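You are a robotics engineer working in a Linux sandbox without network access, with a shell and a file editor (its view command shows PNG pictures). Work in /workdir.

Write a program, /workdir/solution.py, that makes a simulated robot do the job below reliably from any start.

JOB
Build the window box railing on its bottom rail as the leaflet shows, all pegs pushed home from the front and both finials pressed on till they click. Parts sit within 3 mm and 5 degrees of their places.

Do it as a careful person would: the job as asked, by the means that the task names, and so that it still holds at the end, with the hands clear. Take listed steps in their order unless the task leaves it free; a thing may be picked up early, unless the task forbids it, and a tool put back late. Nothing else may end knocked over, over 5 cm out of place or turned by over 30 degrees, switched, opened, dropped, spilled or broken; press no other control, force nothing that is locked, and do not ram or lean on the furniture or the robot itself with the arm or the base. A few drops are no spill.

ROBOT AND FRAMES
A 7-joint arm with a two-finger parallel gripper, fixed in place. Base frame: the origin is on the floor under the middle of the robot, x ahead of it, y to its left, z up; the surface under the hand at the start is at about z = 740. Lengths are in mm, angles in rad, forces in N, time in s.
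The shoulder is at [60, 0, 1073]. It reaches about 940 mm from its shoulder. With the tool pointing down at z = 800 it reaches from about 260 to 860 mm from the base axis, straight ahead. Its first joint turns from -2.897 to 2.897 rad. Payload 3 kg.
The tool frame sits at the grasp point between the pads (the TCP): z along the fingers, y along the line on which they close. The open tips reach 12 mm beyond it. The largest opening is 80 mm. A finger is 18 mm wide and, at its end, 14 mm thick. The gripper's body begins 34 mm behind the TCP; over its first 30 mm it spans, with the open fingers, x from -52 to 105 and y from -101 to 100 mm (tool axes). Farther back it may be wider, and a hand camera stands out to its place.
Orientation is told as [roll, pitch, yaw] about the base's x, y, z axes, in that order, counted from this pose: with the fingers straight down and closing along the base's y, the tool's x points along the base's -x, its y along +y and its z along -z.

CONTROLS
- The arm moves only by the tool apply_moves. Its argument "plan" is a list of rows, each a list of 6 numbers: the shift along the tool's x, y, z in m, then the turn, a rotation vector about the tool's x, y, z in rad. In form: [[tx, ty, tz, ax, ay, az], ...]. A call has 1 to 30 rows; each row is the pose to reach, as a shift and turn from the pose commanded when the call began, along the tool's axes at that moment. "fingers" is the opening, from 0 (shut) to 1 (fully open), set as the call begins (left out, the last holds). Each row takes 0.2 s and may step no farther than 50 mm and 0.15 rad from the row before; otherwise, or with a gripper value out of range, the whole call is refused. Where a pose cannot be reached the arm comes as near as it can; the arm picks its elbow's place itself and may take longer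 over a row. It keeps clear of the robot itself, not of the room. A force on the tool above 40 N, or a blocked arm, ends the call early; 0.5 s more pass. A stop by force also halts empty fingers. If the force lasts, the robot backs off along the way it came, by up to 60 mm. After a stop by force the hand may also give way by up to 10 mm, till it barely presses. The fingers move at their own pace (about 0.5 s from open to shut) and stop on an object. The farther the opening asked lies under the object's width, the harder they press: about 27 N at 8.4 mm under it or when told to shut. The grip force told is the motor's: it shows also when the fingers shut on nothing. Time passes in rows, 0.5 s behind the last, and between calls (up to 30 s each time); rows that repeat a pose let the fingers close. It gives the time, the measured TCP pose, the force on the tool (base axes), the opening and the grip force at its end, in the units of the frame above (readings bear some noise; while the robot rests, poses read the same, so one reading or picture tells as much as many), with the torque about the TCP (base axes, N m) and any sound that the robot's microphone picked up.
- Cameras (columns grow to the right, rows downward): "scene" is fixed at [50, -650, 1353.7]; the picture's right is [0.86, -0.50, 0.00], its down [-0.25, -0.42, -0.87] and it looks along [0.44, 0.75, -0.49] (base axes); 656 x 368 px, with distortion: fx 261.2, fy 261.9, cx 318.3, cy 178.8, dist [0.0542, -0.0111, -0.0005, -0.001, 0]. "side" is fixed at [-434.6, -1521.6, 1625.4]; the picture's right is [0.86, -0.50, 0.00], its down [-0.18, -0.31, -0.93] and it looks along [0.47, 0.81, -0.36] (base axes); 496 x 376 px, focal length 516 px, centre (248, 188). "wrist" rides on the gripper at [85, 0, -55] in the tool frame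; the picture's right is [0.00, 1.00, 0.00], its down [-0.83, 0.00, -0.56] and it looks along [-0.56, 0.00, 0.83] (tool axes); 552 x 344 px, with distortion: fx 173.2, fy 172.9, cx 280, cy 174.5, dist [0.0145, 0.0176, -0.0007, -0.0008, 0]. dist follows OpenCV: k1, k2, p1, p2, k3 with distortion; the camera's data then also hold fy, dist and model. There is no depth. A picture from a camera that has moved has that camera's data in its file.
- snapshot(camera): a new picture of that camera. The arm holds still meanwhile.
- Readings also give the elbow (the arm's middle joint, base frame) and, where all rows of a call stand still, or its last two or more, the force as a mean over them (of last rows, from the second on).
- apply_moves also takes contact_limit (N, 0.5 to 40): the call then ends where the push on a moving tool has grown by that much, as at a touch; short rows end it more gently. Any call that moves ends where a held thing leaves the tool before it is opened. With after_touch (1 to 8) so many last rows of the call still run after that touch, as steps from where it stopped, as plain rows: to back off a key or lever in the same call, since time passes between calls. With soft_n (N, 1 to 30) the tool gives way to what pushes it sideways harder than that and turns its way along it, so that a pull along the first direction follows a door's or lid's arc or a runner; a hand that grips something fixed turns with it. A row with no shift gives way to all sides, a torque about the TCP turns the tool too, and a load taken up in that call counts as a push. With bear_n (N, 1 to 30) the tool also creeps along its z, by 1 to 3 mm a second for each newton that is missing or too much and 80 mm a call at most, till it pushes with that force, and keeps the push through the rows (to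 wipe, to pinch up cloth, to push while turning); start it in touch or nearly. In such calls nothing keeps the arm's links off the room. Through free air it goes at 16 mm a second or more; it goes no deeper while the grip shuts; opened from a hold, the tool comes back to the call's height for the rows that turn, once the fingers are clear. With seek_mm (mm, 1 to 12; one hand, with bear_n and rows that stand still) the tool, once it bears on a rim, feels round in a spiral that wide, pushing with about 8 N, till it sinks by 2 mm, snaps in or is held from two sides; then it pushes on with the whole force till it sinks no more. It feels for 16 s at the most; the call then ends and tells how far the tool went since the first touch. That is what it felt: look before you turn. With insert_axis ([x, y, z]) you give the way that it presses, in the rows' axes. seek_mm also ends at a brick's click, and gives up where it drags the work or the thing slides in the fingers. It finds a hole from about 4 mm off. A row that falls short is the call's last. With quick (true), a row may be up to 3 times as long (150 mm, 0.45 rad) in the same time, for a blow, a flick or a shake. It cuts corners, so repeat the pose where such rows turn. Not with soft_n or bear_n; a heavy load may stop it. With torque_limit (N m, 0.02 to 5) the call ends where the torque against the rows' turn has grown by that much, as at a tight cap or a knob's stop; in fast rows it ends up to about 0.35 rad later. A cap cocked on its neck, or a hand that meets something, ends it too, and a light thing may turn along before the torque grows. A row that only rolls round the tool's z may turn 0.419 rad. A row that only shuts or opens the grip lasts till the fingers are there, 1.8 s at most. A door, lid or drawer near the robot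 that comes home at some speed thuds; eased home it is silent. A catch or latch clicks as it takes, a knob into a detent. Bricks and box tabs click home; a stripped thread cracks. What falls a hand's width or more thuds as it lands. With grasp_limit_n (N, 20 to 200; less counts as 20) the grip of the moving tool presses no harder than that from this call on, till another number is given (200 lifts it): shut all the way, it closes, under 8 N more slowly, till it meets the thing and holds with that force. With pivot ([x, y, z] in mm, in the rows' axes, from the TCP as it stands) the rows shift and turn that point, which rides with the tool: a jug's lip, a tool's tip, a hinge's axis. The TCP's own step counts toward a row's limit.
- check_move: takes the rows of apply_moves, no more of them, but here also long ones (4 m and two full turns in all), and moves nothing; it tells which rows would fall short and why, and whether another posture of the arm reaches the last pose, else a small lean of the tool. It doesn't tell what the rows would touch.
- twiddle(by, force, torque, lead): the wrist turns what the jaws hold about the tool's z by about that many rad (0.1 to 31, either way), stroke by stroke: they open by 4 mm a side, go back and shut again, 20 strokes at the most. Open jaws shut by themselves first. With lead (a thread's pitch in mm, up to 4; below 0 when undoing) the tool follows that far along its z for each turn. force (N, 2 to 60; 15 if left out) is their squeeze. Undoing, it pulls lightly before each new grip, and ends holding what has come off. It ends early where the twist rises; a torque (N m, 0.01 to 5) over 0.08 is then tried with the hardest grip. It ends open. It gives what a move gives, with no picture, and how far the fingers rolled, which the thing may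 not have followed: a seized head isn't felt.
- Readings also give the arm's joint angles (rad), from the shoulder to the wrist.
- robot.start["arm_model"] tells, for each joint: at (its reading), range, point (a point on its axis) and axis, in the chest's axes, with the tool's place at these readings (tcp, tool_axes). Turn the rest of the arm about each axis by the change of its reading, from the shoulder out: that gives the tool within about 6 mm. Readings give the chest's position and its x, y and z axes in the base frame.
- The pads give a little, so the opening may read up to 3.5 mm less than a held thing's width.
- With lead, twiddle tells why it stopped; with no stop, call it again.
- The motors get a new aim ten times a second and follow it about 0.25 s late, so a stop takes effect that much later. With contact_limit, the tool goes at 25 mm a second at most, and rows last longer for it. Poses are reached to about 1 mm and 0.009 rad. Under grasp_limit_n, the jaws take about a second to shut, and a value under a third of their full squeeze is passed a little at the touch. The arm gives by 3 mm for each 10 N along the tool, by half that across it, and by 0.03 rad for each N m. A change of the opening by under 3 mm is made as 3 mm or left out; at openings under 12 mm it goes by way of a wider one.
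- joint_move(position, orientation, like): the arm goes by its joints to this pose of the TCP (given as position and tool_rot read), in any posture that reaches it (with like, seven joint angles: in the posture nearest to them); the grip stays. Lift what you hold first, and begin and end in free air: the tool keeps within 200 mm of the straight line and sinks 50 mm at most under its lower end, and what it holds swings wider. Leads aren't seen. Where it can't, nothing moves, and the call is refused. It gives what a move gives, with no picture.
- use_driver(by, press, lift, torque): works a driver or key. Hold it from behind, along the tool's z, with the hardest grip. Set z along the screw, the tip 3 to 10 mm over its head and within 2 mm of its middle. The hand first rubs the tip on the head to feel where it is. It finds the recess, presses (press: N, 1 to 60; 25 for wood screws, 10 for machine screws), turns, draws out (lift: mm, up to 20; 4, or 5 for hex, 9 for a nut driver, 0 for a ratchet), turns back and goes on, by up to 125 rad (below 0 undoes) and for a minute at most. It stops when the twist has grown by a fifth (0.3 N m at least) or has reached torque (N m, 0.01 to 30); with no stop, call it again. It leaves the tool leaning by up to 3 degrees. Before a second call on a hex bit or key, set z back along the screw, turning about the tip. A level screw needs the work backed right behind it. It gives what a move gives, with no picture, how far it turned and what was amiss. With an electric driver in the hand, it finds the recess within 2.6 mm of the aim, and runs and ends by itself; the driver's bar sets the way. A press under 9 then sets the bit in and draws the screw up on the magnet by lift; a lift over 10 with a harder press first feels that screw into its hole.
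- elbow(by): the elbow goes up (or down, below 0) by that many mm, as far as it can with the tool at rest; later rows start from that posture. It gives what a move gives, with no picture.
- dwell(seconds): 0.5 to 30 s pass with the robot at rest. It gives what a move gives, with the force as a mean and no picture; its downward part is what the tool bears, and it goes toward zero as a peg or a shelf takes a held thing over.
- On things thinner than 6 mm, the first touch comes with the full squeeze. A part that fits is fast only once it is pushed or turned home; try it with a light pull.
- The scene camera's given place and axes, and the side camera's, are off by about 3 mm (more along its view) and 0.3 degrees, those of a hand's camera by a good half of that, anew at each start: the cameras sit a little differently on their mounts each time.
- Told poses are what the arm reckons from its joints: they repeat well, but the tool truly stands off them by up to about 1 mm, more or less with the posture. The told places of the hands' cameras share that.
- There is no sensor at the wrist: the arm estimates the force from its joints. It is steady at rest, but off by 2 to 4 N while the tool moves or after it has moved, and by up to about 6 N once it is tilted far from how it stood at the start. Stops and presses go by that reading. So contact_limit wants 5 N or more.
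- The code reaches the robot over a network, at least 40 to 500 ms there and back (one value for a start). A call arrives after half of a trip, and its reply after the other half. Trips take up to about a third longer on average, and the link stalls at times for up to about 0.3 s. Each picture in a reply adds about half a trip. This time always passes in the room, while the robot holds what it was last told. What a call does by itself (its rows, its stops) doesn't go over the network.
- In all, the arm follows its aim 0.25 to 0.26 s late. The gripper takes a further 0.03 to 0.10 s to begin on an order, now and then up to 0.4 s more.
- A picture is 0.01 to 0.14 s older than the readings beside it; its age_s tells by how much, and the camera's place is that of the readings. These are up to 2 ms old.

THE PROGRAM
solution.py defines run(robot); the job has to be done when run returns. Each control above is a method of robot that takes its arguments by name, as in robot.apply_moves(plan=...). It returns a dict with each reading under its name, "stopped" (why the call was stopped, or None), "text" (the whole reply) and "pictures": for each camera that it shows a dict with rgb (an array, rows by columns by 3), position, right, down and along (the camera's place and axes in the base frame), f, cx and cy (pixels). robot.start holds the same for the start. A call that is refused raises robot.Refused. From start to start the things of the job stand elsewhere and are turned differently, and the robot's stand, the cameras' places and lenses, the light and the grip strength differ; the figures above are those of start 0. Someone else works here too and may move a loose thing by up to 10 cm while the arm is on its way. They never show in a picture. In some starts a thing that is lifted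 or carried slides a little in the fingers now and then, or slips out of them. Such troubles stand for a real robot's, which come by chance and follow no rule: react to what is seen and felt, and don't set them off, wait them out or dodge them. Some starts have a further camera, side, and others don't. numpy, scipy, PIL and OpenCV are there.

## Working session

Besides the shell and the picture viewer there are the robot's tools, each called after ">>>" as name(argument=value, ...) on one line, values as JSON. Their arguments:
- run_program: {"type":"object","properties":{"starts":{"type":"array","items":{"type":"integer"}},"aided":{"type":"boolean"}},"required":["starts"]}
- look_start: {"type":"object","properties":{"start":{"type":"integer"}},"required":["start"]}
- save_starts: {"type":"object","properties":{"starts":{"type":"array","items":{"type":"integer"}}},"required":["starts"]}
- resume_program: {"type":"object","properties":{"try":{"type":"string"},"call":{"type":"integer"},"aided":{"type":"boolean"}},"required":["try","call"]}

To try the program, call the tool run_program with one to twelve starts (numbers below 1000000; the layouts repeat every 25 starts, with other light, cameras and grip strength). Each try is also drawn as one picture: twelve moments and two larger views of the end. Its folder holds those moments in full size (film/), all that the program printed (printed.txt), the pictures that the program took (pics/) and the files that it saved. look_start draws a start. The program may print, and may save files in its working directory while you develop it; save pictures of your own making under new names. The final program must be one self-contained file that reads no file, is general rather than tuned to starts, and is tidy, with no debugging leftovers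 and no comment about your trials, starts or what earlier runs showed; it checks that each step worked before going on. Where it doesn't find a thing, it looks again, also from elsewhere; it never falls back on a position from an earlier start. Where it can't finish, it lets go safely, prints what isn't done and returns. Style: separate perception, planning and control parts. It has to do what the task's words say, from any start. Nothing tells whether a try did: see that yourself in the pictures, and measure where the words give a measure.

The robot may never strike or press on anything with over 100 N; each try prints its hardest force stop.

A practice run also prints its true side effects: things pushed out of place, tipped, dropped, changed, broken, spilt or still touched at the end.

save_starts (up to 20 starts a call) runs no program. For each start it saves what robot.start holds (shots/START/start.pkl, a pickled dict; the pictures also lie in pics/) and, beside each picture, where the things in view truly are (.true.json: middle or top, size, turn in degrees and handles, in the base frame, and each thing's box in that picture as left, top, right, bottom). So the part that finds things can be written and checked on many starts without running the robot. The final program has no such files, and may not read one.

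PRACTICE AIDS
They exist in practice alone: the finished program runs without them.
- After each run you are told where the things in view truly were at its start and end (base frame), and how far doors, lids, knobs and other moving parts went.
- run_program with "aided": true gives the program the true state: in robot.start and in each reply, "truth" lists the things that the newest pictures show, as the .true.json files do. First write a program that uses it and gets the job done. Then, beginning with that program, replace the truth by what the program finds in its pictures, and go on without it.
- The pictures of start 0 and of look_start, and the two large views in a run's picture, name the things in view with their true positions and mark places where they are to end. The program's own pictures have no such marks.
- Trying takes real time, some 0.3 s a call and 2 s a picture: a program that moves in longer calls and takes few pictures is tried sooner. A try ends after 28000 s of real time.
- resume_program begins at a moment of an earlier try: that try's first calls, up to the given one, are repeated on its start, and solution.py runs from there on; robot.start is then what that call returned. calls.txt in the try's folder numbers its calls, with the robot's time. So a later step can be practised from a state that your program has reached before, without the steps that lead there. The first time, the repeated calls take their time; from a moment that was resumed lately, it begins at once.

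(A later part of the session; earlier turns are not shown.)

```bash
cd /workdir && cat src/d_planning.py
```

```text
# ======================================================================================
# PLANNING
# ======================================================================================

class Kinematics:
    """The arm's forward and inverse kinematics, for whole stacks of postures at once."""

    def __init__(self, start, frame=np.eye(4)):
        model = start["arm_model"]
        chest = inverse(frame) @ pose(np.array(start["chest axes"]).T, start["chest position"])
        self.zero = np.array(model["at"])
        self.low, self.high = np.array(model["range"]).T
        self.points = place(chest, model["point"])
        self.axes = unit(np.array(model["axis"]) @ chest[:3, :3].T)
        tool_axes = Rotation.from_matrix(np.array(model["tool_axes"]).T).as_matrix()
        self.tool = chest @ pose(tool_axes, model["tcp"])
        self.skews = np.array([cross(np.eye(3), axis) for axis in self.axes])

    def chain(self, joints):
        """The tool's poses, and a point on each joint's axis with that axis."""
        angles = (np.atleast_2d(joints) - self.zero)[..., None, None]
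        turns = np.eye(3) + np.sin(angles) * self.skews + (1 - np.cos(angles)) * (self.skews @ self.skews)
        frames = pose(turns, self.points - (turns @ self.points[..., None])[..., 0])
        for k in range(1, 7):
            frames[:, k] = frames[:, k - 1] @ frames[:, k]
        points = (frames[..., :3, :3] @ self.points[..., None])[..., 0] + frames[..., :3, 3]
        axes = (frames[..., :3, :3] @ self.axes[..., None])[..., 0]
        return frames[:, 6] @ self.tool, points, axes

    def forward(self, joints):
        tools = self.chain(joints)[0]
        return tools if np.ndim(joints) > 1 else tools[0]

    def room(self, joints):
        """How far the joint nearest to the end of its range is from it."""
        return np.minimum(joints - self.low, self.high - joints).min(-1)

    def solve(self, targets, seeds, rounds=30, ease=0.0):
        """Postures near the seeds that reach the targets, and which of them do."""
        joints = np.array(np.broadcast_to(seeds, (len(targets), 7)), float)
        for count in range(rounds + 1):
            tools, points, axes = self.chain(joints)
            spin = Rotation.from_matrix(targets[:, :3, :3] @ tools[:, :3, :3].transpose(0, 2, 1))
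            error = np.c_[(targets[:, :3, 3] - tools[:, :3, 3]) / 400, spin.as_rotvec()]
            if count == rounds:
                return joints, np.linalg.norm(error, axis=1) < 2e-3
            columns = np.concatenate([cross(axes, tools[:, None, :3, 3] - points) / 400, axes], 2)
            push = np.maximum(0.5 - (joints - self.low), 0) - np.maximum(0.5 - (self.high - joints), 0)
            push *= ease * (count < rounds - 5)
            error -= (columns * push[..., None]).sum(1)
            free = np.clip(np.minimum(joints - self.low, self.high - joints) / 0.3, 0.02, 1)[..., None]
            gram = columns.transpose(0, 2, 1) @ (free * columns) + 5e-4 * np.eye(6)
            step = push + ((free * columns) @ np.linalg.solve(gram, error[..., None]))[..., 0]
            step /= np.maximum(1, abs(step).max(1, keepdims=True) / 0.45)
            joints = np.clip(joints + step, self.low, self.high)

    def seeds(self, targets):
        """For each target some postures, with the elbow up, to begin solving from."""
        first = np.array([(0, 0.2, 0, 2.0, roll, 1.2, spin) for roll in (-1.4, 0, 1.4) for spin in (-2.6, -0.8, 1.0)])
        ahead, aim = self.tool[:2, 3] - self.points[0, :2], targets[:, :2, 3] - self.points[0, :2]
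        bearing = self.zero[0] + np.angle((aim @ [1, 1j]) / (ahead @ [1, 1j]))
        return first + bearing[:, None, None] * np.eye(7)[0]

    def strain(self, joints):
        """How awkward postures are: near the ends of the ranges, or with the elbow swung out."""
        near = np.maximum(0.45 - np.minimum(joints - self.low, self.high - joints), 0)
        return (8 * (near ** 2).sum(-1) + 0.25 * joints[..., 2] ** 2 + 0.06 * joints[..., 4] ** 2
                + 2 * np.maximum(-0.5 - joints[..., 1], 0) + 2 * np.maximum(0.7 - joints[..., 3], 0))

    def links(self, joints):
        """The bulk of the forearm and wrist."""
        tools, points, axes = self.chain(joints)
        wrist, across, neck = points[:, 5], axes[:, 5], tools[:, :3, 3] - 207 * tools[:, :3, 2]
        starts = [points[:, 3], wrist - 60 * across, wrist, neck + 40 * tools[:, :3, 2]]
        ends = [wrist, wrist + 60 * across, neck, neck - 15 * tools[:, :3, 2]]
        return Boxes.rods(np.stack(starts, 1), np.stack(ends, 1), [65.0, 55.0, 50.0, 50.0])

    def stand(self):
        """The bulk of the arm's own foot and the plate under it."""
        shoulder = self.points[0]
        return Boxes.rods(np.array([shoulder - 600 * Z] * 2), np.array([shoulder, shoulder - 450 * Z]), [95.0, 150.0])


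@dataclass
class Holds(Table):
    """Grasps on a part at a given pose."""
    grasp: np.ndarray    # which of the kind's grasps
    tool: np.ndarray
    width: np.ndarray
    cost: np.ndarray
    joints: np.ndarray


@dataclass
class Transfer:
    """A part, a seat for it, and one grasp that serves at both ends; without a seat it is only taken up."""
    part: Part
    lift: np.ndarray     # the shift that takes the part out of where it lies
    cost: float
    pick: Holds
    put: Holds = None
    seat: Seat = None


@dataclass
class Drag:
    """A part that cannot be grasped where it lies, and how the shut fingertips draw it out."""
    part: Part
    stroke: np.ndarray
    cost: float
    touch: Holds


STAND_OFF, LEAST_GAP, FINGER_PLAY = 50.0, 0.7, 4.5
FAR_AWAY = shift(z=-2000)
ROOMY, TIGHT = 22.0, 4.0    # the gap that a route should keep, and the least that it must


class Planner:
    """Finds grasps, postures and routes that keep the arm clear of everything it knows of."""

    def __init__(self, kinematics, parts, random):
        self.arm, self.parts, self.random = kinematics, parts, random
        self.shunned = []    # poses of the tool that have led to a setback
        self.fixed = FIXED_BOXES + kinematics.stand()

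    def obstacles(self, but=None):
        """The bulk of everything but one part, the bench top first."""
        if not self.parts:
            return self.fixed + UNSEEN_BOXES
        return sum((part.kind.boxes.at(part.pose) for part in self.parts if part is not but), self.fixed)

    def holds(self, grasps, symmetries, frame, travel, obstacles, among=slice(None), least=LEAST_GAP, backing=0.0):
        """The grasps on a part at a pose with which the hand can come, go, and shift by travel."""
        numbers = np.arange(len(grasps))[among]
        tools = (frame @ symmetries[:, None] @ grasps.tool[numbers]).reshape(-1, 4, 4)
        numbers = np.tile(numbers, len(symmetries))
        holds = Holds(numbers, tools, grasps.width[numbers], np.full(len(tools), 8.0), np.zeros((len(tools), 7)))
        holds = holds[tools[:, 2, 2] < 0.2]
        for back, share in ((0, 0), (0, 1), (1, 0), (0, 0.5), (0.6, 0), (0.3, 0)):
            tools = moved(holds.tool, share * travel + (back > 0) * backing) @ shift(z=-back * STAND_OFF)
            gap = hand_clearance(tools, holds.width + FINGER_PLAY * (holds.width > 0), obstacles, 8.0)
            holds.cost = np.minimum(holds.cost, gap)
            holds = holds[gap > least]
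        holds.cost = 2.5 * np.exp(-holds.cost / 2) + grasps.cost[holds.grasp] / 2 + 0.6 * (1 + holds.tool[:, 2, 2])
        for tool in self.shunned if len(holds) else ():
            distance, angle = apart(tool, holds.tool)
            holds.cost += 1.5 * ((distance < 25) & (angle < 0.3))
        return holds

    def reach(self, holds, travel, obstacles):
        """The holds that the arm can take and leave again, once for each posture that does it."""
        seeds = self.arm.seeds(holds.tool)
        holds = holds[np.repeat(np.arange(len(holds)), seeds.shape[1])]
        if len(holds):
            holds.joints, solved = self.arm.solve(holds.tool, seeds.reshape(-1, 7), 24, ease=0.5)
            holds = holds[solved & (self.arm.room(holds.joints) > 0.1)]
        for offset, back in ((0, 0), (travel, 0), (0, STAND_OFF)):
            if len(holds):
                joints, solved = self.arm.solve(moved(holds.tool, offset * np.ones(3)) @ shift(z=-back), holds.joints, 5)
                holds.cost = holds.cost + self.arm.strain(joints) / 3
                holds = holds[solved & (self.arm.room(joints) > 0.08) & (self.arm.links(joints).clearance(obstacles) > 8)]
        return holds

    def way_out(self, part):
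        """A shift that takes a part out of where it lies without carrying anything along, or None."""
        for seat in HOLDERS.get(part.kind, []) + SEATS[part.kind]:
            if seat.holds(part):
                return -seat.way * (seat.depth + seat.hover - max(seat.misfit(part)[0], 0))
        length = part.pose[:3, np.ptp(part.shape.vertices, axis=0).argmax()]
        lifts = 40 * unit([Z, Z + length, Z - length, Z + 4 * length, Z - 4 * length])
        return next((lift for lift in lifts if self.shifts_freely(part, lift)), None)

    def shifts_freely(self, part, offset):
        """Whether a part can be shifted without being pushed into anything."""
        obstacles = self.obstacles(part)
        path = part.kind.boxes.at(pose(position=np.outer(np.linspace(0, 1, 13), offset)) @ part.pose)
        gaps = np.array([path.clearance(obstacles[k:k + 1], 3.0) for k in range(len(obstacles))])
        return (gaps.min(1) > np.minimum(gaps[:, 0], 0) - 1.5).all()

    def pair(self, picks, puts, travels, obstacles):
        """The cheapest pick and put that share a grasp and that the arm can reach, or None."""
        def cheapest(holds):
            costs = np.full(1 + max(picks.grasp.max(initial=0), puts.grasp.max(initial=0)), np.inf)
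            np.minimum.at(costs, holds.grasp, holds.cost)
            return costs

        bound, best = cheapest(picks) + cheapest(puts), None
        order = np.argsort(bound)[:np.isfinite(bound).sum()]
        for chunk in np.split(order, [8, 24, 56, 120, 250]):
            if not len(chunk) or (best and bound[chunk[0]] + 0.7 > best[0]):
                break
            pick, put = (self.reach(few_of_each(holds[np.isin(holds.grasp, chunk)]), travel, obstacles)
                         for holds, travel in zip((picks, puts), travels))
            cost = pick.cost[:, None] + put.cost + 0.12 * np.linalg.norm(pick.joints[:, None] - put.joints, axis=2)
            cost[pick.grasp[:, None] != put.grasp] = np.inf
            if cost.min(initial=np.inf) < (best[0] if best else np.inf):
                row, column = np.unravel_index(cost.argmin(), cost.shape)
                best = cost.min(), pick[row], put[column]
        return best

    def seat_holds(self, part, seat, obstacles, among=slice(None)):
        return self.holds(part.kind.grasps, part.kind.symmetries, seat.backed(seat.short), seat.travel, obstacles, among)

    def picks(self, part, grasps=None):
        """The holds on a part where it lies, and the shift that lifts it out."""
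        lift = self.way_out(part)
        among = slice(0) if lift is None else slice(None)
        return self.holds(grasps or part.kind.grasps, part.kind.symmetries, part.pose, Z if lift is None else lift,
                          self.obstacles(part), among), lift

    def direct(self, part, seats):
        """The best way to bring a part with a single grasp to the first of some seats that allows one, or None."""
        (picks, lift), obstacles = self.picks(part), self.obstacles(part)
        for seat in seats if len(picks) else ():
            puts = self.seat_holds(part, seat, obstacles, np.unique(picks.grasp))
            if best := self.pair(picks, puts, (lift, seat.travel), obstacles):
                return Transfer(part, lift, *best, seat)
        return None

    def stations(self, part, count=150, lasting=False, as_it_is=False):
        """Free places to set a part down in, the roomiest and nearest first; lasting ones are out of the way."""
        kind, obstacles = part.kind, self.obstacles(part)[1:]
        rests = np.array([pose(part.pose[:3, :3])] if as_it_is else kind.rests[:2 if kind is POST else 1])
        poses = random_yaws(self.random, 4000) @ rests[self.random.integers(len(rests), size=4000)]
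        poses[:, :2, 3] = self.random.uniform(BENCH_LOW, (BENCH_HIGH[0], 450), (len(poses), 2))
        poses[:, 2, 3] = -(poses[:, 2, :3] @ kind.shape.vertices.T).min(1)
        gap = self.room(part, poses, obstacles + WORKROOM if lasting else obstacles)
        cost = np.linalg.norm(poses[:, :2, 3] - part.pose[:2, 3], axis=1) / 8 - gap
        free = [Seat(poses[k], hover=35.0) for k in np.argsort(cost) if gap[k] > 18][:count]
        holders = [seat for seat in HOLDERS.get(kind, [])
                   if all(np.linalg.norm((other.pose - seat.pose)[:2, 3]) > 25 for other in self.parts if other is not part)
                   and (apart(seat.pose, part.pose)[0] > 6 or seat.misfit(part)[2] > 3 * DEG)]
        return free[:count // 2] + holders + free[count // 2:] if kind is POST else holders + free

    def by_station(self, part, seats):
        """The first half of a way to one of some seats on which the part is set down and taken anew."""
        (picks, lift), obstacles, found = self.picks(part), self.obstacles(part), []
        ends = [self.seat_holds(part, seat, obstacles) for seat in seats]
        onward = np.unique(np.concatenate([puts.grasp for puts in ends]))
        for station in self.stations(part) if len(picks) and len(onward) else ():
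            puts = self.seat_holds(part, station, obstacles, np.unique(picks.grasp))
            again = self.seat_holds(part, station, obstacles, onward) if len(puts) else puts
            first = len(again) and self.pair(picks, puts, (lift, station.travel), obstacles)
            seconds = [self.pair(again, last, (station.travel, seat.travel), obstacles)
                       for seat, last in zip(seats, ends) if first]
            if any(seconds):
                cost = first[0] + min(second[0] for second in seconds if second)
                found.append(Transfer(part, lift, cost, *first[1:], station))
                if len(found) == 4:
                    break
        return min(found, key=lambda transfer: transfer.cost, default=None)

    @contextmanager
    def imagining(self, poses):
        """Plan for a while as if some parts had other poses."""
        real = {part: part.pose for part in poses}
        for part, frame in poses.items():
            part.pose = frame
        try:
            yield
        finally:
            for part, frame in real.items():
                part.pose = frame

    def loose_near(self, frames, distance):
        """The loose parts of the kit that come within a distance of some poses, the nearest first."""
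        spots = np.array(frames)[:, :3, 3]
        nearness = {part: np.linalg.norm(place(part.pose, part.shape.bounds.points)[:, None] - spots, axis=2).min()
< truncated lines 270-274 >
..."""
        picks, lift = self.picks(part, grasps)
        best = self.best_hold(picks, lift, self.obstacles(part)) if len(picks) else None
        return best and Transfer(part, lift, best.cost, best)

    def aside(self, part):
        """A way to get a part to where it is out of the way, or None."""
        return (self.direct(part, self.stations(part, 40, lasting=True)) or self.take_up(part)
                or (part.kind.rough and self.take_up(part, part.kind.rough)) or self.drag(part))

    def drag(self, part):
        """A way to draw a part over the bench to where it has more room, or None."""
        obstacles = self.obstacles(part)
        strokes = np.concatenate([length * turns_about(Z, 24)[:, :3, 0] for length in (25, 50, 80)])
        ends = pose(position=strokes) @ part.pose
        gains = self.room(part, ends, obstacles[1:]) - self.room(part, part.pose[None], obstacles[1:])
        lengthwise = abs(unit(strokes) @ part.pose[:3, np.ptp(part.shape.vertices, axis=0).argmax()])
        spots = top_spots(part)
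        for k in np.argsort(-gains - 12 * lengthwise):
            for spot in spots if gains[k] > 3 and self.shifts_freely(part, strokes[k]) else ():
                holds = self.holds(touches_from_above(spot), np.eye(4)[None], np.eye(4), strokes[k], obstacles, least=2.0)
                holds = holds[hand_clearance(moved(holds.tool, strokes[k] + 25 * Z), 0.0, obstacles) > 2]
                if touch := self.best_hold(holds, strokes[k], obstacles):
                    return Drag(part, strokes[k], touch.cost + 10, touch)
        return None

    def room(self, part, poses, obstacles):
        """How much room a part would have at some poses, from obstacles and from the bench's edge."""
        corners = part.shape.bounds.vertices @ poses[:, :2, :3].transpose(0, 2, 1) + poses[:, None, :2, 3]
        rim = np.minimum(corners - BENCH_LOW, BENCH_HIGH - corners).min((1, 2))
        return np.minimum(part.kind.boxes.at(poses).clearance(obstacles, 60.0), rim + 5)

    def pick_cost(self, part):
        """The cost of the best hold on a part where it lies; infinite where there is none."""
        return getattr(self.take_up(part), "cost", np.inf)

    def seat_cost(self, part, seat):
        """The cost of the best hold on a part in a seat, with the press that follows; infinite where there is none."""
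        obstacles = self.obstacles(part)
        holds = [self.best_hold(self.seat_holds(part, seat, obstacles), seat.travel, obstacles)]
        holds += [self.press(part, seat, seat.short)] if seat.presses else []
        return sum(hold.cost if hold else np.inf for hold in holds)

    def clearing(self, part, seat, worth):
        """A way to set aside a loose part that makes another dearer to take or to put in its seat, or None."""
        for frame, cost in ((seat.pose, lambda: self.seat_cost(part, seat)), (part.pose, lambda: self.pick_cost(part))):
            before = cost()
            for other in self.loose_near([frame], 140) if before > worth else ():
                with self.imagining({} if other is part else {other: FAR_AWAY}):
                    gain = min(before, 99) - cost()
                if gain > worth and (transfer := self.aside(other)):
                    return transfer
        return None

    def in_good_time(self, part, seat):
        """A way to set aside a loose part that would be hard to take once another is in its seat, or None."""
        near = self.loose_near([seat.pose], 140 + np.ptp(part.shape.vertices[:, 1]) / 2)
        for other in (other for other in near if other is not part):
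            rest = {loose: FAR_AWAY for loose in self.loose_near([other.pose], np.inf) if loose is not other}
            with self.imagining(rest | {part: seat.pose}):
                later = self.pick_cost(other)
            with self.imagining(rest):
                harder = later > 3 and later >= self.pick_cost(other) + 1.5
            if harder and (transfer := self.aside(other)):
                return transfer
        return None

    def next_move(self, kind, seat, with_foresight=True):
        """What to move next so that a part of a kind gets to a seat: a Transfer, a Drag or None."""
        def cheapest(way):
            return min(filter(None, map(way, loose)), key=lambda transfer: transfer.cost, default=None)

        loose = [part for part in self.parts if part.kind is kind and not part.built]
        if best := cheapest(lambda part: self.direct(part, [seat])):
            return with_foresight and (self.clearing(best.part, seat, 2.5) or self.in_good_time(best.part, seat)) or best
        return (cheapest(lambda part: self.clearing(part, seat, 20.0)) or cheapest(lambda part: self.by_station(part, [seat]))
                or cheapest(lambda part: self.clearing(part, seat, 0.2)) or cheapest(self.aside))

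    def best_hold(self, holds, travel, obstacles, joints=None):
        """The cheapest of some holds, for an arm that may come from a given posture, or None."""
        for batch in np.split(np.argsort(holds.cost), [30, 100]):
            if len(found := self.reach(holds[batch[::1 + len(batch) // 200]], travel, obstacles)):
                way = 0 if joints is None else np.linalg.norm(found.joints - joints, axis=1)
                return found[np.argmin(found.cost + 0.15 * way)]
        return None

    def put(self, part, grip, width, seat, joints):
        """How to bring a part to a seat with the grip that the hand has on it, or None."""
        grasp, obstacles = Grasps(inverse(grip)[None], np.array([width]), np.zeros(1)), self.obstacles(part)
        holds = self.holds(grasp, part.kind.symmetries, seat.backed(seat.short), seat.travel, obstacles, least=-1.0)
        return self.best_hold(holds, seat.travel, obstacles, joints)

    def set_down(self, part, grip, width, joints):
        """A free place for the part in the hand and how to bring it there, or None."""
        for lasting, as_it_is in ((True, False), (False, False), (False, True)):
            for station in self.stations(part, 60, lasting, as_it_is):
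                if not station.depth and (put := self.put(part, grip, width, station, joints)):
                    return station, put
        return None

    def press(self, part, seat, distance, joints=None):
        """How to press a part home over a distance with the shut fingertips, or None."""
        obstacles, symmetries = self.obstacles(part), part.kind.symmetries[::-(-len(part.kind.symmetries) // 18)]
        travel = -(distance + seat.hover) * seat.way
        holds = self.holds(part.kind.presses, symmetries, seat.pose, travel, obstacles, backing=travel)
        return self.best_hold(holds, travel, obstacles, joints)

    def vantage(self, target, distance, elevation, azimuth, joints):
        """A posture from which the wrist camera looks at a point about as asked, or None."""
        changes = np.array(list(itertools.product((0, 40, 80), (0, -10, 10, -20), (0, -15, 15, -35, 35))))
        tools = np.array([viewpoint(target, *(change + (distance, elevation, azimuth))) for change in changes])
        blank = np.zeros(len(tools), int)
        holds = Holds(blank, tools, blank, abs(changes) @ (0.012, 0.04, 0.03), np.zeros((len(tools), 7)))
        obstacles = self.obstacles()
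        return self.best_hold(holds[hand_clearance(tools, WIDEST, obstacles, 25.0) > 20], np.zeros(3), obstacles, joints)

    def opening(self, tool, width, part):
        """How wide to open round a part: wide enough to be sure of it, as far as there is room."""
        openings = width + np.arange(14, FINGER_PLAY - 0.1, -0.5)
        frames, obstacles = between(tool, tool @ shift(z=-30), np.linspace(0, 1, 4)), self.obstacles(part)
        gaps = np.array([min(FINGER_BOXES.at(jaw).clearance(obstacles[1:]).min() for jaw in jaws(frames, opening))
                         for opening in openings])
        return openings[np.argmax(np.minimum(gaps, (openings - width) / 3))]

    def posture(self, tool, near):
        return self.arm.solve(tool[None], near, 10)[0][0]

    def in_line(self, start, tool, joints):
        """Whether a pose is so near that the arm can go straight to it, in the posture that it has."""
        distance, angle = apart(self.arm.forward(start), tool)
        return distance < 14 and angle < 0.12 and abs(self.posture(tool, joints) - start).max() < 0.5

    def route(self, start, goal, opening, held=None, grip=None, stride=0.8):
        """A way between two postures: straight out, by the joints through some postures, and straight in.

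        Gives those postures, none farther than stride from the one before, or None. The empty hand
        keeps well above the bench; a part is carried low, and over the open bench if it can be.
        """
        obstacles = self.obstacles(held)

        def gaps(frames, most):
            gap = hand_clearance(frames, opening, obstacles, most)
            return np.minimum(gap, held.kind.boxes.at(frames @ grip).clearance(obstacles, most)) if held else gap

        def tightness(postures):
            gap = gaps(self.arm.forward(postures), ROOMY) * (self.arm.links(postures).clearance(obstacles) > 8)
            return np.where(gap > TIGHT, 6 * ((ROOMY - gap) / (ROOMY - TIGHT)) ** 2, np.inf)

        def risk(spots):
            off = np.linalg.norm(spots[:, :2] - np.clip(spots[:, :2], *OPEN_BENCH), axis=1)
            return 1 + (spots[:, 2] / 100 + off / 50 if held else np.maximum(220 - spots[:, 2], 0) / 50)

        def further_costs(first, second):
            paths = np.linspace(nodes[first - 1], nodes[second - 1], 16, axis=1)
            return tightness(paths.reshape(-1, 7)).reshape(len(paths), -1).max(1)

        (outs, out_costs), (ins, in_costs) = self.exits(start, gaps, risk), self.exits(goal, gaps, risk)
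        nodes = np.concatenate([outs, self.waypoints(start, goal), ins])
        spots, tight = self.arm.forward(nodes)[:, :3, 3], tightness(nodes)
        risks, turns = risk(spots), abs(nodes[:, None] - nodes).max(2)
        lengths = np.linalg.norm(spots[:, None] - spots, axis=2) / 500 + turns / 3 + 0.15
        costs = np.where(turns < stride, lengths * np.add.outer(risks, risks) / 2 + np.add.outer(tight, tight) / 4, np.inf)
        costs = np.pad(costs, 1, constant_values=np.inf)
        costs[0, 1:1 + len(outs)], costs[-1 - len(ins):-1, -1] = out_costs, in_costs
        way = cheapest_way(np.minimum(costs, costs.T), further_costs)
        return None if way is None else nodes[way - 1]

    def exits(self, joints, gaps, risk):
        """A posture and those on the straight ways up from it, as far as each is free, with their costs."""
        tool, found = self.arm.forward(joints), [(joints, 0.01)]
        for way in unit([Z, 2 * Z - tool[:3, 2], Z - tool[:3, 2], Z - X, Z + X, 0.3 * Z - tool[:3, 2]]):
            frames = pose(position=np.outer(np.arange(0, 400, 8.0), way)) @ tool
            postures, solved = self.arm.solve(frames, joints, 14)
            gap = gaps(frames, 15.0)
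            free = np.cumprod(solved & (self.arm.room(postures) > 0.05) & (gap > min(gap[0], 3.0) - 0.7))
            costs = np.cumsum(risk(frames[:, :3, 3]) / 60 + np.exp(-gap.clip(0) / 3))
            found += list(zip(postures, costs))[3:free.sum():4 if way[2] == 1 else 6]
        return map(np.array, zip(*found))

    def waypoints(self, start, goal):
        """Postures scattered round the way between two: some by their joints, most by the tool's place."""
        count = 160 + int(50 * abs(goal - start).max())
        share = self.random.uniform(-0.08, 1.08, (count, 1)).clip(0, 1)
        postures, ends = start + share * (goal - start), self.arm.forward([start, goal])[:, :3, 3]
        frames = self.arm.forward(postures)
        righting = cross(frames[:, :3, 2], -Z) * self.random.uniform(-1, 1, (count, 1)).clip(0)
        spots = ends[0] + share * (ends[1] - ends[0]) + self.random.normal((-40, 0, 0), (70, 35, 0), (count, 3))
        spots[:, 2] = self.random.triangular(60, ends[:, 2].mean().clip(100, 400), 480, count)
        placed, _ = self.arm.solve(pose((turn(righting) @ frames)[:, :3, :3], spots), postures, 12)
        raised = postures[::2] + self.random.normal((0, -0.3, 0, -0.15, 0, 0, 0), 0.18, postures[::2].shape)
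        postures = np.concatenate([placed, raised])
        return postures[self.arm.room(postures) > 0.06]


def cheapest_way(costs, further_costs):
    """The nodes on the cheapest way from the first to the last in a graph, without those two, or None.

    The edges between the inner nodes have further costs, which are worked out only where they matter.
    """
    unknown = np.pad(np.ones(np.subtract(costs.shape, 2), bool), 1)
    for _ in range(40):
        (out, back), before = dijkstra(costs, indices=[0, len(costs) - 1], return_predecessors=True)
        through = np.where(unknown, out[:, None] + costs + back, np.inf).ravel()
        if through.min() > out[-1] + 1e-6 or np.isinf(out[-1]):
            break
        first, second = np.unravel_index(np.argsort(through)[:min(60, np.isfinite(through).sum())], costs.shape)
        costs[first, second] = costs[second, first] = costs[first, second] + further_costs(first, second)
        unknown[first, second] = unknown[second, first] = False
    out, before = dijkstra(np.where(unknown, np.inf, costs), indices=0, return_predecessors=True)
    way = [before[-1]]
    while way[0] > 0:
        way.insert(0, before[way[0]])
    return np.array(way[1:]) if np.isfinite(out[-1]) else None


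def top_spots(part):
    """Points on top of a part that a fingertip could bear on, the highest and most central first."""
    length = part.shape.bounds.vertices.max(0) * np.eye(3)[np.ptp(part.shape.vertices, axis=0).argmax()]
    middles = place(part.pose, np.outer([0, -0.35, 0.35, -0.7, 0.7], length))
    spots = np.array([middle + (300 - cast([part], middle + 300 * Z, -Z[None])[0][0]) * Z for middle in middles])
    return spots[spots[:, 2] > spots[:, 2].max() - 2.5]


def few_of_each(holds, count=5):
    """The cheapest few holds for each grasp."""
    holds = holds[np.lexsort((holds.cost, holds.grasp))]
    return holds[np.arange(len(holds)) - np.searchsorted(holds.grasp, holds.grasp) < count]


def settled_grasp(kind, grasp, opening):
    """The grasp that a rough one has become, told by the opening that the fingers have stopped at."""
    fitting = kind.grasps.tool[abs(kind.grasps.width - 0.7 - opening) < 2.2]
    if not len(fitting):
        return grasp
    tools = (kind.symmetries[:, None] @ fitting).reshape(-1, 4, 4)
    distance, angle = apart(grasp, tools)
    return tools[np.argmin(distance + 40 * angle)]


def viewpoint(target, distance, elevation, azimuth):
    """The tool's pose from which the wrist camera looks at a point; at azimuth 0 it looks to the back."""
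    tilt = turn(azimuth * DEG * Z) @ turn((elevation - 56) * DEG * Y) @ TOOL_DOWN
    camera = tilt @ CAMERA
    return moved(tilt, np.array(target) - camera[:3, 3] - distance * camera[:3, 2])
```

```bash
cd /workdir && cat src/e_control.py; sed -n 266,278p src/d_planning.py
```

```text
# ======================================================================================
# CONTROL
# ======================================================================================

BENCH_HEIGHT = 740.0

# Viewpoints: the point looked at, and the camera's distance, elevation and azimuth in degrees.
SURVEY = (((-60, 310, 0), 400, 75, 0), ((-80, 100, 0), 400, 65, 70), ((-60, -260, 0), 380, 68, 75),
          ((170, -320, 0), 390, 70, 55), ((130, -320, 0), 380, 65, 0), ((-130, -300, 0), 350, 85, 0),
          ((110, -330, 0), 390, 72, -65), ((-90, -200, 0), 390, 65, -70), ((-60, 0, 0), 360, 78, 0))
CLOSE_SEARCH = (((-200, 330, 0), 290, 80, 20), ((120, 330, 0), 380, 72, 0), ((60, 120, 0), 370, 86, -70),
                ((60, -120, 0), 370, 86, 70), ((-80, 130, 20), 290, 55, 0), ((-80, -110, 20), 290, 55, 0),
                ((-200, -120, 0), 290, 88, 0), ((-70, -330, 0), 250, 60, 20), ((-160, -340, 0), 260, 75, -50),
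                ((170, -340, 0), 280, 80, 25))
INSPECTION = (((-20, -170, 150), 270, 35, 20), ((-20, 0, 140), 300, 40, 0), ((-20, 170, 150), 270, 40, 15))

# Where to try when a part misses a mouth, in steps across and along the line the fingers close on.
HOPS = ((0, 0), (1, 0), (-1, 0), (0, 1), (0, -1), (2, 0), (-2, 0), (1, 1), (-1, -1), (1, -1), (-1, 1), (3, 0), (-3, 0))
TOUCH = 8.0          # the push that counts as a touch, in N
EMPTY = 3.5          # the fingers hold nothing when they shut further than this
HOME = 2.0           # how far from its place a part may be found
ROUNDS = 16          # how many moves and setbacks one seat may take


class Setback(Exception):
    """Something did not go as planned; the robot can look again and try anew."""


class Refusal(Setback):
    """The robot would not make a move."""


class Arm:
    """The robot's controls and readings, told in the bench's frame."""

    def __init__(self, robot):
        self.robot, self.reading = robot, robot.start
        self.frame, self.mount = np.eye(4), np.eye(4)
        self.aim = self.tool     # the pose that the arm was last told to hold
        self.clicks, self.tints = 0, []

    @property
    def tool(self):
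        rotation = Rotation.from_euler("xyz", self.reading["tool_rot"]).as_matrix()
        return inverse(self.frame) @ pose(rotation, self.reading["position"]) @ TOOL_DOWN

    @property
    def joints(self):
        return np.array(self.reading["joint angles"])

    @property
    def opening(self):
        return self.reading["gripper_width"]

    def reframe(self, frame):
        self.frame, self.aim = self.frame @ frame, inverse(frame) @ self.aim

    def command(self, control, **arguments):
        """Run a control; True if it ran to its end."""
        try:
            self.reading = control(**arguments)
        except self.robot.Refused as refusal:
            raise Refusal(f"a move was refused: {refusal}") from None
        self.clicks += any(sound in str(self.reading.get("heard")) for sound in ("snap", "click"))
        return not self.reading["stopped"]

    def slide(self, target, step, **limits):
        """Go straight to a pose in rows of a given length; True unless something stops the tool."""
        distance, angle = apart(self.aim, target)
        count = 1 + int(max(distance / step, angle / 0.12))
        for poses in np.array_split(between(self.aim, target, np.arange(1, count + 1) / count), 1 + count // 31):
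            rows = to_twist(inverse(self.aim) @ poses) * np.repeat([1e-3, 1], 3)
            if not self.command(self.robot.apply_moves, plan=rows.tolist(), **limits):
                line = between(self.aim, poses[-1], np.linspace(0, 1, 400))
                distance, angle = apart(self.tool, line)
                self.aim = line[np.argmin(distance + 30 * angle)] if distance.min() < 4 else self.tool
                if "left the tool" in self.reading["stopped"]:
                    raise Setback("the part has slipped out")
                return False
            self.aim = poses[-1]
        return True

    def go(self, target, step=30.0):
        """Go straight through free air."""
        if not self.slide(target, step) or apart(self.tool, target)[0] > 12:
            raise Setback(f"the arm was stopped: {self.reading['stopped']}")

    def edge_in(self, target, distance=30.0):
        """Go straight to a pose, and the last of the way so warily that a touch does no harm."""
        before, length = self.aim, apart(self.aim, target)[0]
        if length > distance + 8:
            self.go(between(before, target, 1 - distance / length), 22.0)
        for _ in range(6):
            left = apart(self.tool, target)[0]
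            if self.slide(target, 5.0, contact_limit=1.5 * TOUCH):
                return
            if left - apart(self.tool, target)[0] < 1:
                break
        self.go(between(self.aim, before, 0.5), 8.0)
        raise Setback("something is in the way")

    def line_up(self, target):
        """Go to a pose, and make up for it if the arm sags or has drifted."""
        self.go(target, 12.0)
        if apart(self.tool, target)[0] > 1.0:
            self.go(moved(self.aim, (target - self.tool)[:3, 3] * 0.8))

    def feel(self, target, way, force, beyond=0.0):
        """Go along a way till level with a pose, or till a push bars it; gives how far short the tool stops.

        The arm sometimes feels a push where there is none, so only one that lasts counts.
        """
        short = (target - self.tool)[:3, 3] @ way
        end = moved(self.aim, (short + beyond) * way)
        for attempt in range(8):
            arrived = self.slide(end, 3.0, contact_limit=force)
            before, short = short, (target - self.tool)[:3, 3] @ way
            if arrived or short < 0.3 or (attempt and before - short < 0.8):
                break
        return short

    def swing(self, tool, joints):
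        """Go by the joints to a posture."""
        told = self.frame @ tool
        orientation = Rotation.from_matrix((told @ TOOL_DOWN)[:3, :3]).as_euler("xyz")
        arrived = self.command(self.robot.joint_move, position=told[:3, 3].tolist(),
                               orientation=orientation.tolist(), like=joints.tolist())
        self.aim = tool if arrived else self.tool
        if not arrived:
            raise Setback(f"the arm was stopped: {self.reading['stopped']}")

    def set_fingers(self, opening):
        self.command(self.robot.apply_moves, plan=[[0.0] * 6], fingers=float(np.clip(opening / WIDEST, 0, 1)))

    def view_of(self, picture):
        self.tints.append(colour_cast(picture["rgb"]))
        hand = [Body(HAND_BODY, self.tool)] + [Body(FINGER, jaw) for jaw in jaws(self.tool, self.opening)]
        view = View(picture, hand, np.median(self.tints[:12], 0))
        view.pose = inverse(self.frame) @ view.pose @ self.mount
        return view

    def look(self):
        return self.view_of(self.robot.snapshot(camera="wrist")["pictures"]["wrist"])


class Builder:
    """Carries out the leaflet's steps, checking each one."""

    def __init__(self, robot):
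        self.arm = Arm(robot)
        self.random = np.random.default_rng(1)
        self.scene = Scene(self.random)
        self.planner = None
        self.held, self.grip, self.width = None, None, 0.0
        self.filled = {}          # the part that is home in each seat
        self.pressed = set()      # the seats whose parts have been pressed home
        self.disputed = []        # places where a close view did not show what the survey had found
        self.close_views = []     # such views, for the next survey

    # ---- getting about

    def move_frame(self, bench, views=()):
        """Adopt a better pose of the bench, given in the present frame."""
        self.arm.reframe(bench)
        for view in views:
            view.reframe(bench)
        self.planner = Planner(Kinematics(self.arm.robot.start, self.arm.frame), self.scene.parts, self.random)

    def travel(self, tool, joints):
        """Take the hand, with what it holds, clear of everything to a pose in a posture near the one given."""
        arm, planner = self.arm, self.planner
        if not planner.in_line(arm.joints, tool, joints):
            for stride in (0.8, 0.8, 0.55, 0.4):
                postures = planner.route(arm.joints, planner.posture(tool, joints), arm.opening, self.held, self.grip, stride)
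                if postures is not None and self.follow(postures):
                    break
            else:
                raise Setback("there is no free way for the arm")
        if self.held:
            arm.edge_in(tool)
        else:
            arm.go(tool, 22.0)

    def follow(self, postures):
        """Go along a route; False if the robot refuses a part of it."""
        frames = self.planner.arm.forward(postures)
        if apart(self.arm.tool, frames[0])[0] > 5:
            self.arm.go(frames[0])
        try:
            for frame, posture in zip(frames[1:], postures[1:]):
                self.arm.swing(frame, posture)
        except Refusal:
            return False
        return True

    # ---- looking

    def views_from(self, viewpoints):
        """Pictures from those of some viewpoints that the empty hand can get to."""
        views = []
        for spot in viewpoints:
            if vantage := self.planner.vantage(*spot, self.arm.joints):
                with suppress(Setback):
                    self.travel(vantage.tool, vantage.joints)
                    if self.arm.opening < WIDEST - 5:
                        self.arm.set_fingers(WIDEST)
                    views.append(self.arm.look())
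        if not views:
            raise Setback("the camera cannot get a view")
        return views

    def find_bench(self):
        """Find the bench, calibrate the wrist camera on it and find the things on it."""
        pictures = self.arm.robot.start["pictures"]
        views = [self.arm.view_of(pictures["wrist"]), View(pictures["scene"])]
        for _ in range(3):
            self.move_frame(locate_bench(views, BENCH_HEIGHT, self.random)[0])
            views = self.views_from(SURVEY)
            found, _ = Backdrop(views, []).best_poses(np.eye(4)[None], *bench_pattern(self.random, 600, 12),
                                                      np.array([60, 60, 0, 0, 0, 0.12]), self.random)
            self.move_frame(found[0], views)
            bench, self.arm.mount, match = calibrate(views, FIXED)
            self.move_frame(bench)
            if match > 0.55:
                return self.take_stock(views)
            for view in views:
                view.reframe(inverse(self.arm.frame))
            self.move_frame(inverse(self.arm.frame))
            self.arm.mount = np.eye(4)
        raise Setback("the bottom rail is not found")

    def take_stock(self, views):
        """Find all the parts in some views of the whole bench, and look more closely for any that are not seen."""
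        self.scene.update(views)
        if any(map(self.scene.missing, KINDS)):
            self.scene.update(views + self.views_from(CLOSE_SEARCH))
        for seat, part in list(self.filled.items()):
            if part not in self.scene.parts:
                del self.filled[seat]

    def survey(self):
        close_views, self.close_views = self.close_views, []
        self.take_stock(self.views_from(SURVEY) + close_views)

    def check(self, part):
        """See where a part is: from where the hand stands or, failing that, from two more sides."""
        if not self.scene.confirm(part, [self.arm.look()]):
            spots = [(part.pose[:3, 3], 210, 55, azimuth) for azimuth in (-30, 30)]
            if not self.scene.confirm(part, self.views_from(spots)):
                self.scene.parts.remove(part)
                raise Setback(f"the {part.kind.name} is not where it should be")

    def recheck(self, part):
        """Look at a part just before taking it; one that a second survey found at the same place is trusted."""
        view, spot = self.arm.look(), part.pose[:3, 3]
        if self.scene.confirm(part, [view]):
            if part.kind is POST:
                self.scene.tell_ends(part, view)
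        elif all(np.linalg.norm(spot - other) > 4 for other in self.disputed):
            self.disputed.append(spot)
            self.close_views = [view]
            self.scene.parts.remove(part)
            raise Setback(f"the {part.kind.name} is not where it was")

    # ---- handling

    def pick(self, transfer):
        """Take a part up; False if it lies otherwise than was planned for."""
        arm, part, hold, planned = self.arm, transfer.part, transfer.pick, transfer.part.pose
        grasp = inverse(planned) @ hold.tool
        arm.set_fingers(self.planner.opening(hold.tool, hold.width, part))
        self.travel(hold.tool @ shift(z=-STAND_OFF), hold.joints)
        self.recheck(part)
        distance, angle = apart(planned, part.pose)
        if distance > 4 or angle > 0.1:
            return False
        tool = part.pose @ grasp
        arm.line_up(tool @ shift(z=-26))
        if arm.feel(tool, tool[:3, 2], TOUCH) > 2.5:
            self.let_go(arm.opening)
            raise Setback(f"the fingers met something at the {part.kind.name}")
        arm.set_fingers(0)
        if -4 < arm.opening - hold.width < 2:
            grasp = grasp @ from_twist(to_twist(inverse(tool) @ arm.tool) * [1, 0, 1, 0, 1, 0])
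        elif transfer.seat is None and 6 < arm.opening < hold.width:
            grasp = settled_grasp(part.kind, grasp, arm.opening)
        else:
            self.let_go(max(hold.width, arm.opening) + 8)
            raise Setback(f"the fingers missed the {part.kind.name}")
        self.held, self.grip, self.width = part, inverse(grasp), arm.opening + 0.7
        arm.go(moved(arm.aim, transfer.lift), 8.0)
        return True

    def let_go(self, opening):
        """Open the fingers and draw them back."""
        self.arm.set_fingers(opening)
        self.held = None
        self.arm.go(self.arm.aim @ shift(z=-STAND_OFF), 10.0)

    def check_grip(self):
        """See how the held part sits in the fingers now; True if it has not shifted."""
        arm, part = self.arm, self.held
        if abs(arm.opening + 0.7 - self.width) > 3:
            self.width = arm.opening + 0.7
            raise Setback(f"the {part.kind.name} has slipped")
        part.pose = believed = arm.tool @ self.grip
        self.scene.in_hand(part, arm.tool, arm.look())
        self.grip = inverse(arm.tool) @ part.pose
        return part.pose is believed

    def bring(self, seat, joints):
        """Carry the held part to the mouth of a seat; gives the pose that the part is to be let go at."""
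        for _ in range(3):
            put = self.planner.put(self.held, self.grip, self.width, seat, joints)
            if put is None:
                break
            goal, joints = put.tool @ self.grip, put.joints
            self.travel(moved(put.tool, seat.travel), put.joints)
            if not seat.depth or self.check_grip():
                return goal
        raise Setback(f"the {self.held.kind.name} cannot be put in with this grip")

    def insert(self, seat, goal):
        """Feel for a seat's mouth with the held part and push it in; gives how far short of the goal it stops."""
        arm, stroke, beyond = self.arm, seat.depth - seat.short, 0.0 if seat.short else 3.0
        across, back = unit(cross(arm.tool[:3, 1], seat.way)), seat.travel
        for hop in seat.catch * np.array(HOPS) @ [across, cross(seat.way, across)]:
            tool = moved(goal, hop) @ inverse(self.grip)
            arm.line_up(moved(tool, back))
            short = arm.feel(tool, seat.way, TOUCH, beyond)
            if 1.5 < short < stroke - 2.5:
                short = arm.feel(tool, seat.way, seat.force, beyond)
            if short < max(5.0, 0.5 * stroke):
                return max(short, 0.0)
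            back = -(max(short, stroke) + 6) * seat.way
            arm.go(moved(arm.aim, back + short * seat.way), 8.0)
        raise Setback(f"the {self.held.kind.name} does not go in")

    def put(self, seat, joints):
        """Put the held part in a seat or on the bench, and see that it stays."""
        arm, part = self.arm, self.held
        goal, clicks = self.bring(seat, joints), arm.clicks
        if seat.depth:
            part.pose = moved(goal, -self.insert(seat, goal) * seat.way)
        else:
            arm.feel(goal @ inverse(self.grip), seat.way, TOUCH, 25.0)
            part.pose = moved(arm.tool @ self.grip, (goal - arm.tool @ self.grip)[2, 3] * Z)
        self.pressed.discard(seat)
        if seat.clicks and arm.clicks > clicks:
            self.pressed.add(seat)
        self.let_go(self.planner.opening(arm.tool, self.width, part))
        self.check(part)

    def set_down(self):
        """Put the held part on a free spot."""
        plan = self.planner.set_down(self.held, self.grip, self.width, self.arm.joints)
        if plan is None:
            raise Setback(f"there is no place for the {self.held.kind.name}")
        try:
            self.put(plan[0], plan[1].joints)
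        except Setback:
            self.planner.shunned.append(plan[1].tool)
            raise

    def transfer(self, transfer):
        """Take a part to its next place; a grasp that leads to a setback is shunned from then on."""
        hold = transfer.pick
        try:
            if self.pick(transfer):
                hold = transfer.put or hold
                self.check_grip()
                if transfer.seat:
                    self.put(transfer.seat, hold.joints)
                else:
                    self.set_down()
        except Setback:
            self.planner.shunned.append(hold.tool)
            raise

    def drag(self, drag):
        """Bear on a part with the shut fingertips and draw it over the bench."""
        arm, part, tool = self.arm, drag.part, drag.touch.tool
        self.planner.shunned.append(tool)
        arm.set_fingers(0)
        self.travel(moved(tool, 25 * Z), drag.touch.joints)
        arm.line_up(moved(tool, 12 * Z))
        arm.feel(tool, -Z, TOUCH, 3.0)
        arm.slide(moved(arm.aim, -1.5 * Z), 3.0)
        arm.slide(moved(arm.aim, drag.stroke), 4.0, contact_limit=25.0)
        part.pose = moved(part.pose, (arm.tool - tool)[:3, 3] * [1, 1, 0])
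        arm.go(moved(arm.aim, 25 * Z), 8.0)
        self.check(part)

    def press(self, part, seat, forces):
        """Press a part home with the shut fingertips, ever harder."""
        arm, gap = self.arm, max(seat.misfit(part)[0], 0.0)
        home = Seat(moved(seat.pose, (part.pose - seat.pose)[:3, 3] + gap * seat.way), seat.way, hover=8.0)
        hold = self.planner.press(part, home, gap, arm.joints)
        if hold is None:
            raise Setback(f"the {part.kind.name} cannot be pressed")
        start, clicks = moved(hold.tool, -(gap + home.hover) * seat.way), arm.clicks
        arm.set_fingers(0)
        self.travel(start @ shift(z=-20), hold.joints)
        arm.line_up(start)
        end = moved(arm.aim, (gap + home.hover + 20) * seat.way)
        for force in forces:
            arm.slide(end, 2.0, contact_limit=force)
            if seat.clicks and arm.clicks > clicks:
                break
        short = max((hold.tool - arm.tool)[:3, 3] @ seat.way, 0.0)
        part.pose = moved(part.pose, (gap - short) * seat.way)
        if arm.clicks > clicks or not seat.clicks:
            self.pressed.add(seat)
        arm.go(start, 8.0)
        arm.go(start @ shift(z=-STAND_OFF), 15.0)
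        arm.set_fingers(40)
        self.check(part)

    def free_hand(self):
        """Set down whatever the fingers still hold; True if they are empty then."""
        for _ in range(5):
            with suppress(Setback):
                if self.held:
                    self.arm.set_fingers(0)
                if self.held and self.arm.opening < EMPTY:
                    self.scene.parts.remove(self.held)
                    self.held = None
                if self.held:
                    self.set_down()
        return not self.held

    # ---- the job

    def advance(self, kind, seat, round_number):
        """Do the next thing toward filling a seat."""
        part = next((part for part in self.scene.parts if part.kind is kind and seat.holds(part)), None)
        if part is None:
            move = self.planner.next_move(kind, seat, round_number < ROUNDS / 2)
            if move is None:
                raise Setback(f"no {kind.name} can be brought in")
            return self.drag(move) if isinstance(move, Drag) else self.transfer(move)
        if seat.presses and seat not in self.pressed:
            return self.press(part, seat, seat.presses)
        if seat.misfit(part)[0] > HOME:
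            self.press(part, seat, (18, 30, 40) if seat.presses else (15, 25))
        if seat.misfit(part)[0] < HOME + 0.8:
            part.built, self.filled[seat] = True, part

    def inspect(self):
        """Look over what has been built, and open the seats again whose parts are not home."""
        views = self.views_from(INSPECTION)
        for seat, part in list(self.filled.items()):
            if self.scene.doubts(part, views) or (self.scene.confirm(part, views, 1.0) and seat.misfit(part)[0] > HOME + 0.8):
                part.built = False
                del self.filled[seat]

    def open_seats(self):
        return [(name, kind, seat) for name, kind, seats in STEPS for seat in seats if seat not in self.filled]

    def build(self):
        self.find_bench()
        rounds = Counter()
        while self.open_seats():
            _, kind, seat = self.open_seats()[0]
            rounds[seat] += 1
            if rounds[seat] > ROUNDS:
                raise Setback(f"a {kind.name} could not be put in its place")
            try:
                self.advance(kind, seat, rounds[seat])
                if not self.open_seats():
                    self.inspect()
            except Setback:
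                holding = self.held
                if not self.free_hand():
                    raise
                if holding not in self.scene.parts:
                    self.survey()

    def leave(self):
        """Let go safely, take the hand clear, and tell what is not done."""
        with suppress(Setback):
            if self.planner and self.free_hand():
                self.views_from(SURVEY[-1:])
        undone = Counter(name for name, _, _ in self.open_seats())
        print("Not done:", ", ".join(f"{name} ({count} not in place)" for name, count in undone.items()))


def run(robot):
    builder = Builder(robot)
    try:
        builder.build()
    except Setback as setback:
        print(f"Giving up: {setback}.")
        builder.leave()
    else:
        print("The railing is built.")
    def loose_near(self, frames, distance):
        """The loose parts of the kit that come within a distance of some poses, the nearest first."""
        spots = np.array(frames)[:, :3, 3]
        nearness = {part: np.linalg.norm(place(part.pose, part.shape.bounds.points)[:, None] - spots, axis=2).min()
                    for part in self.parts if not part.built and part.kind is not LEAFLET}
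        return [part for part in sorted(nearness, key=nearness.get) if nearness[part] < distance]

    def take_up(self, part, grasps=None):
        """The best way just to take a part up, or None."""
        picks, lift = self.picks(part, grasps)
        best = self.best_hold(picks, lift, self.obstacles(part)) if len(picks) else None
        return best and Transfer(part, lift, best.cost, best)
```

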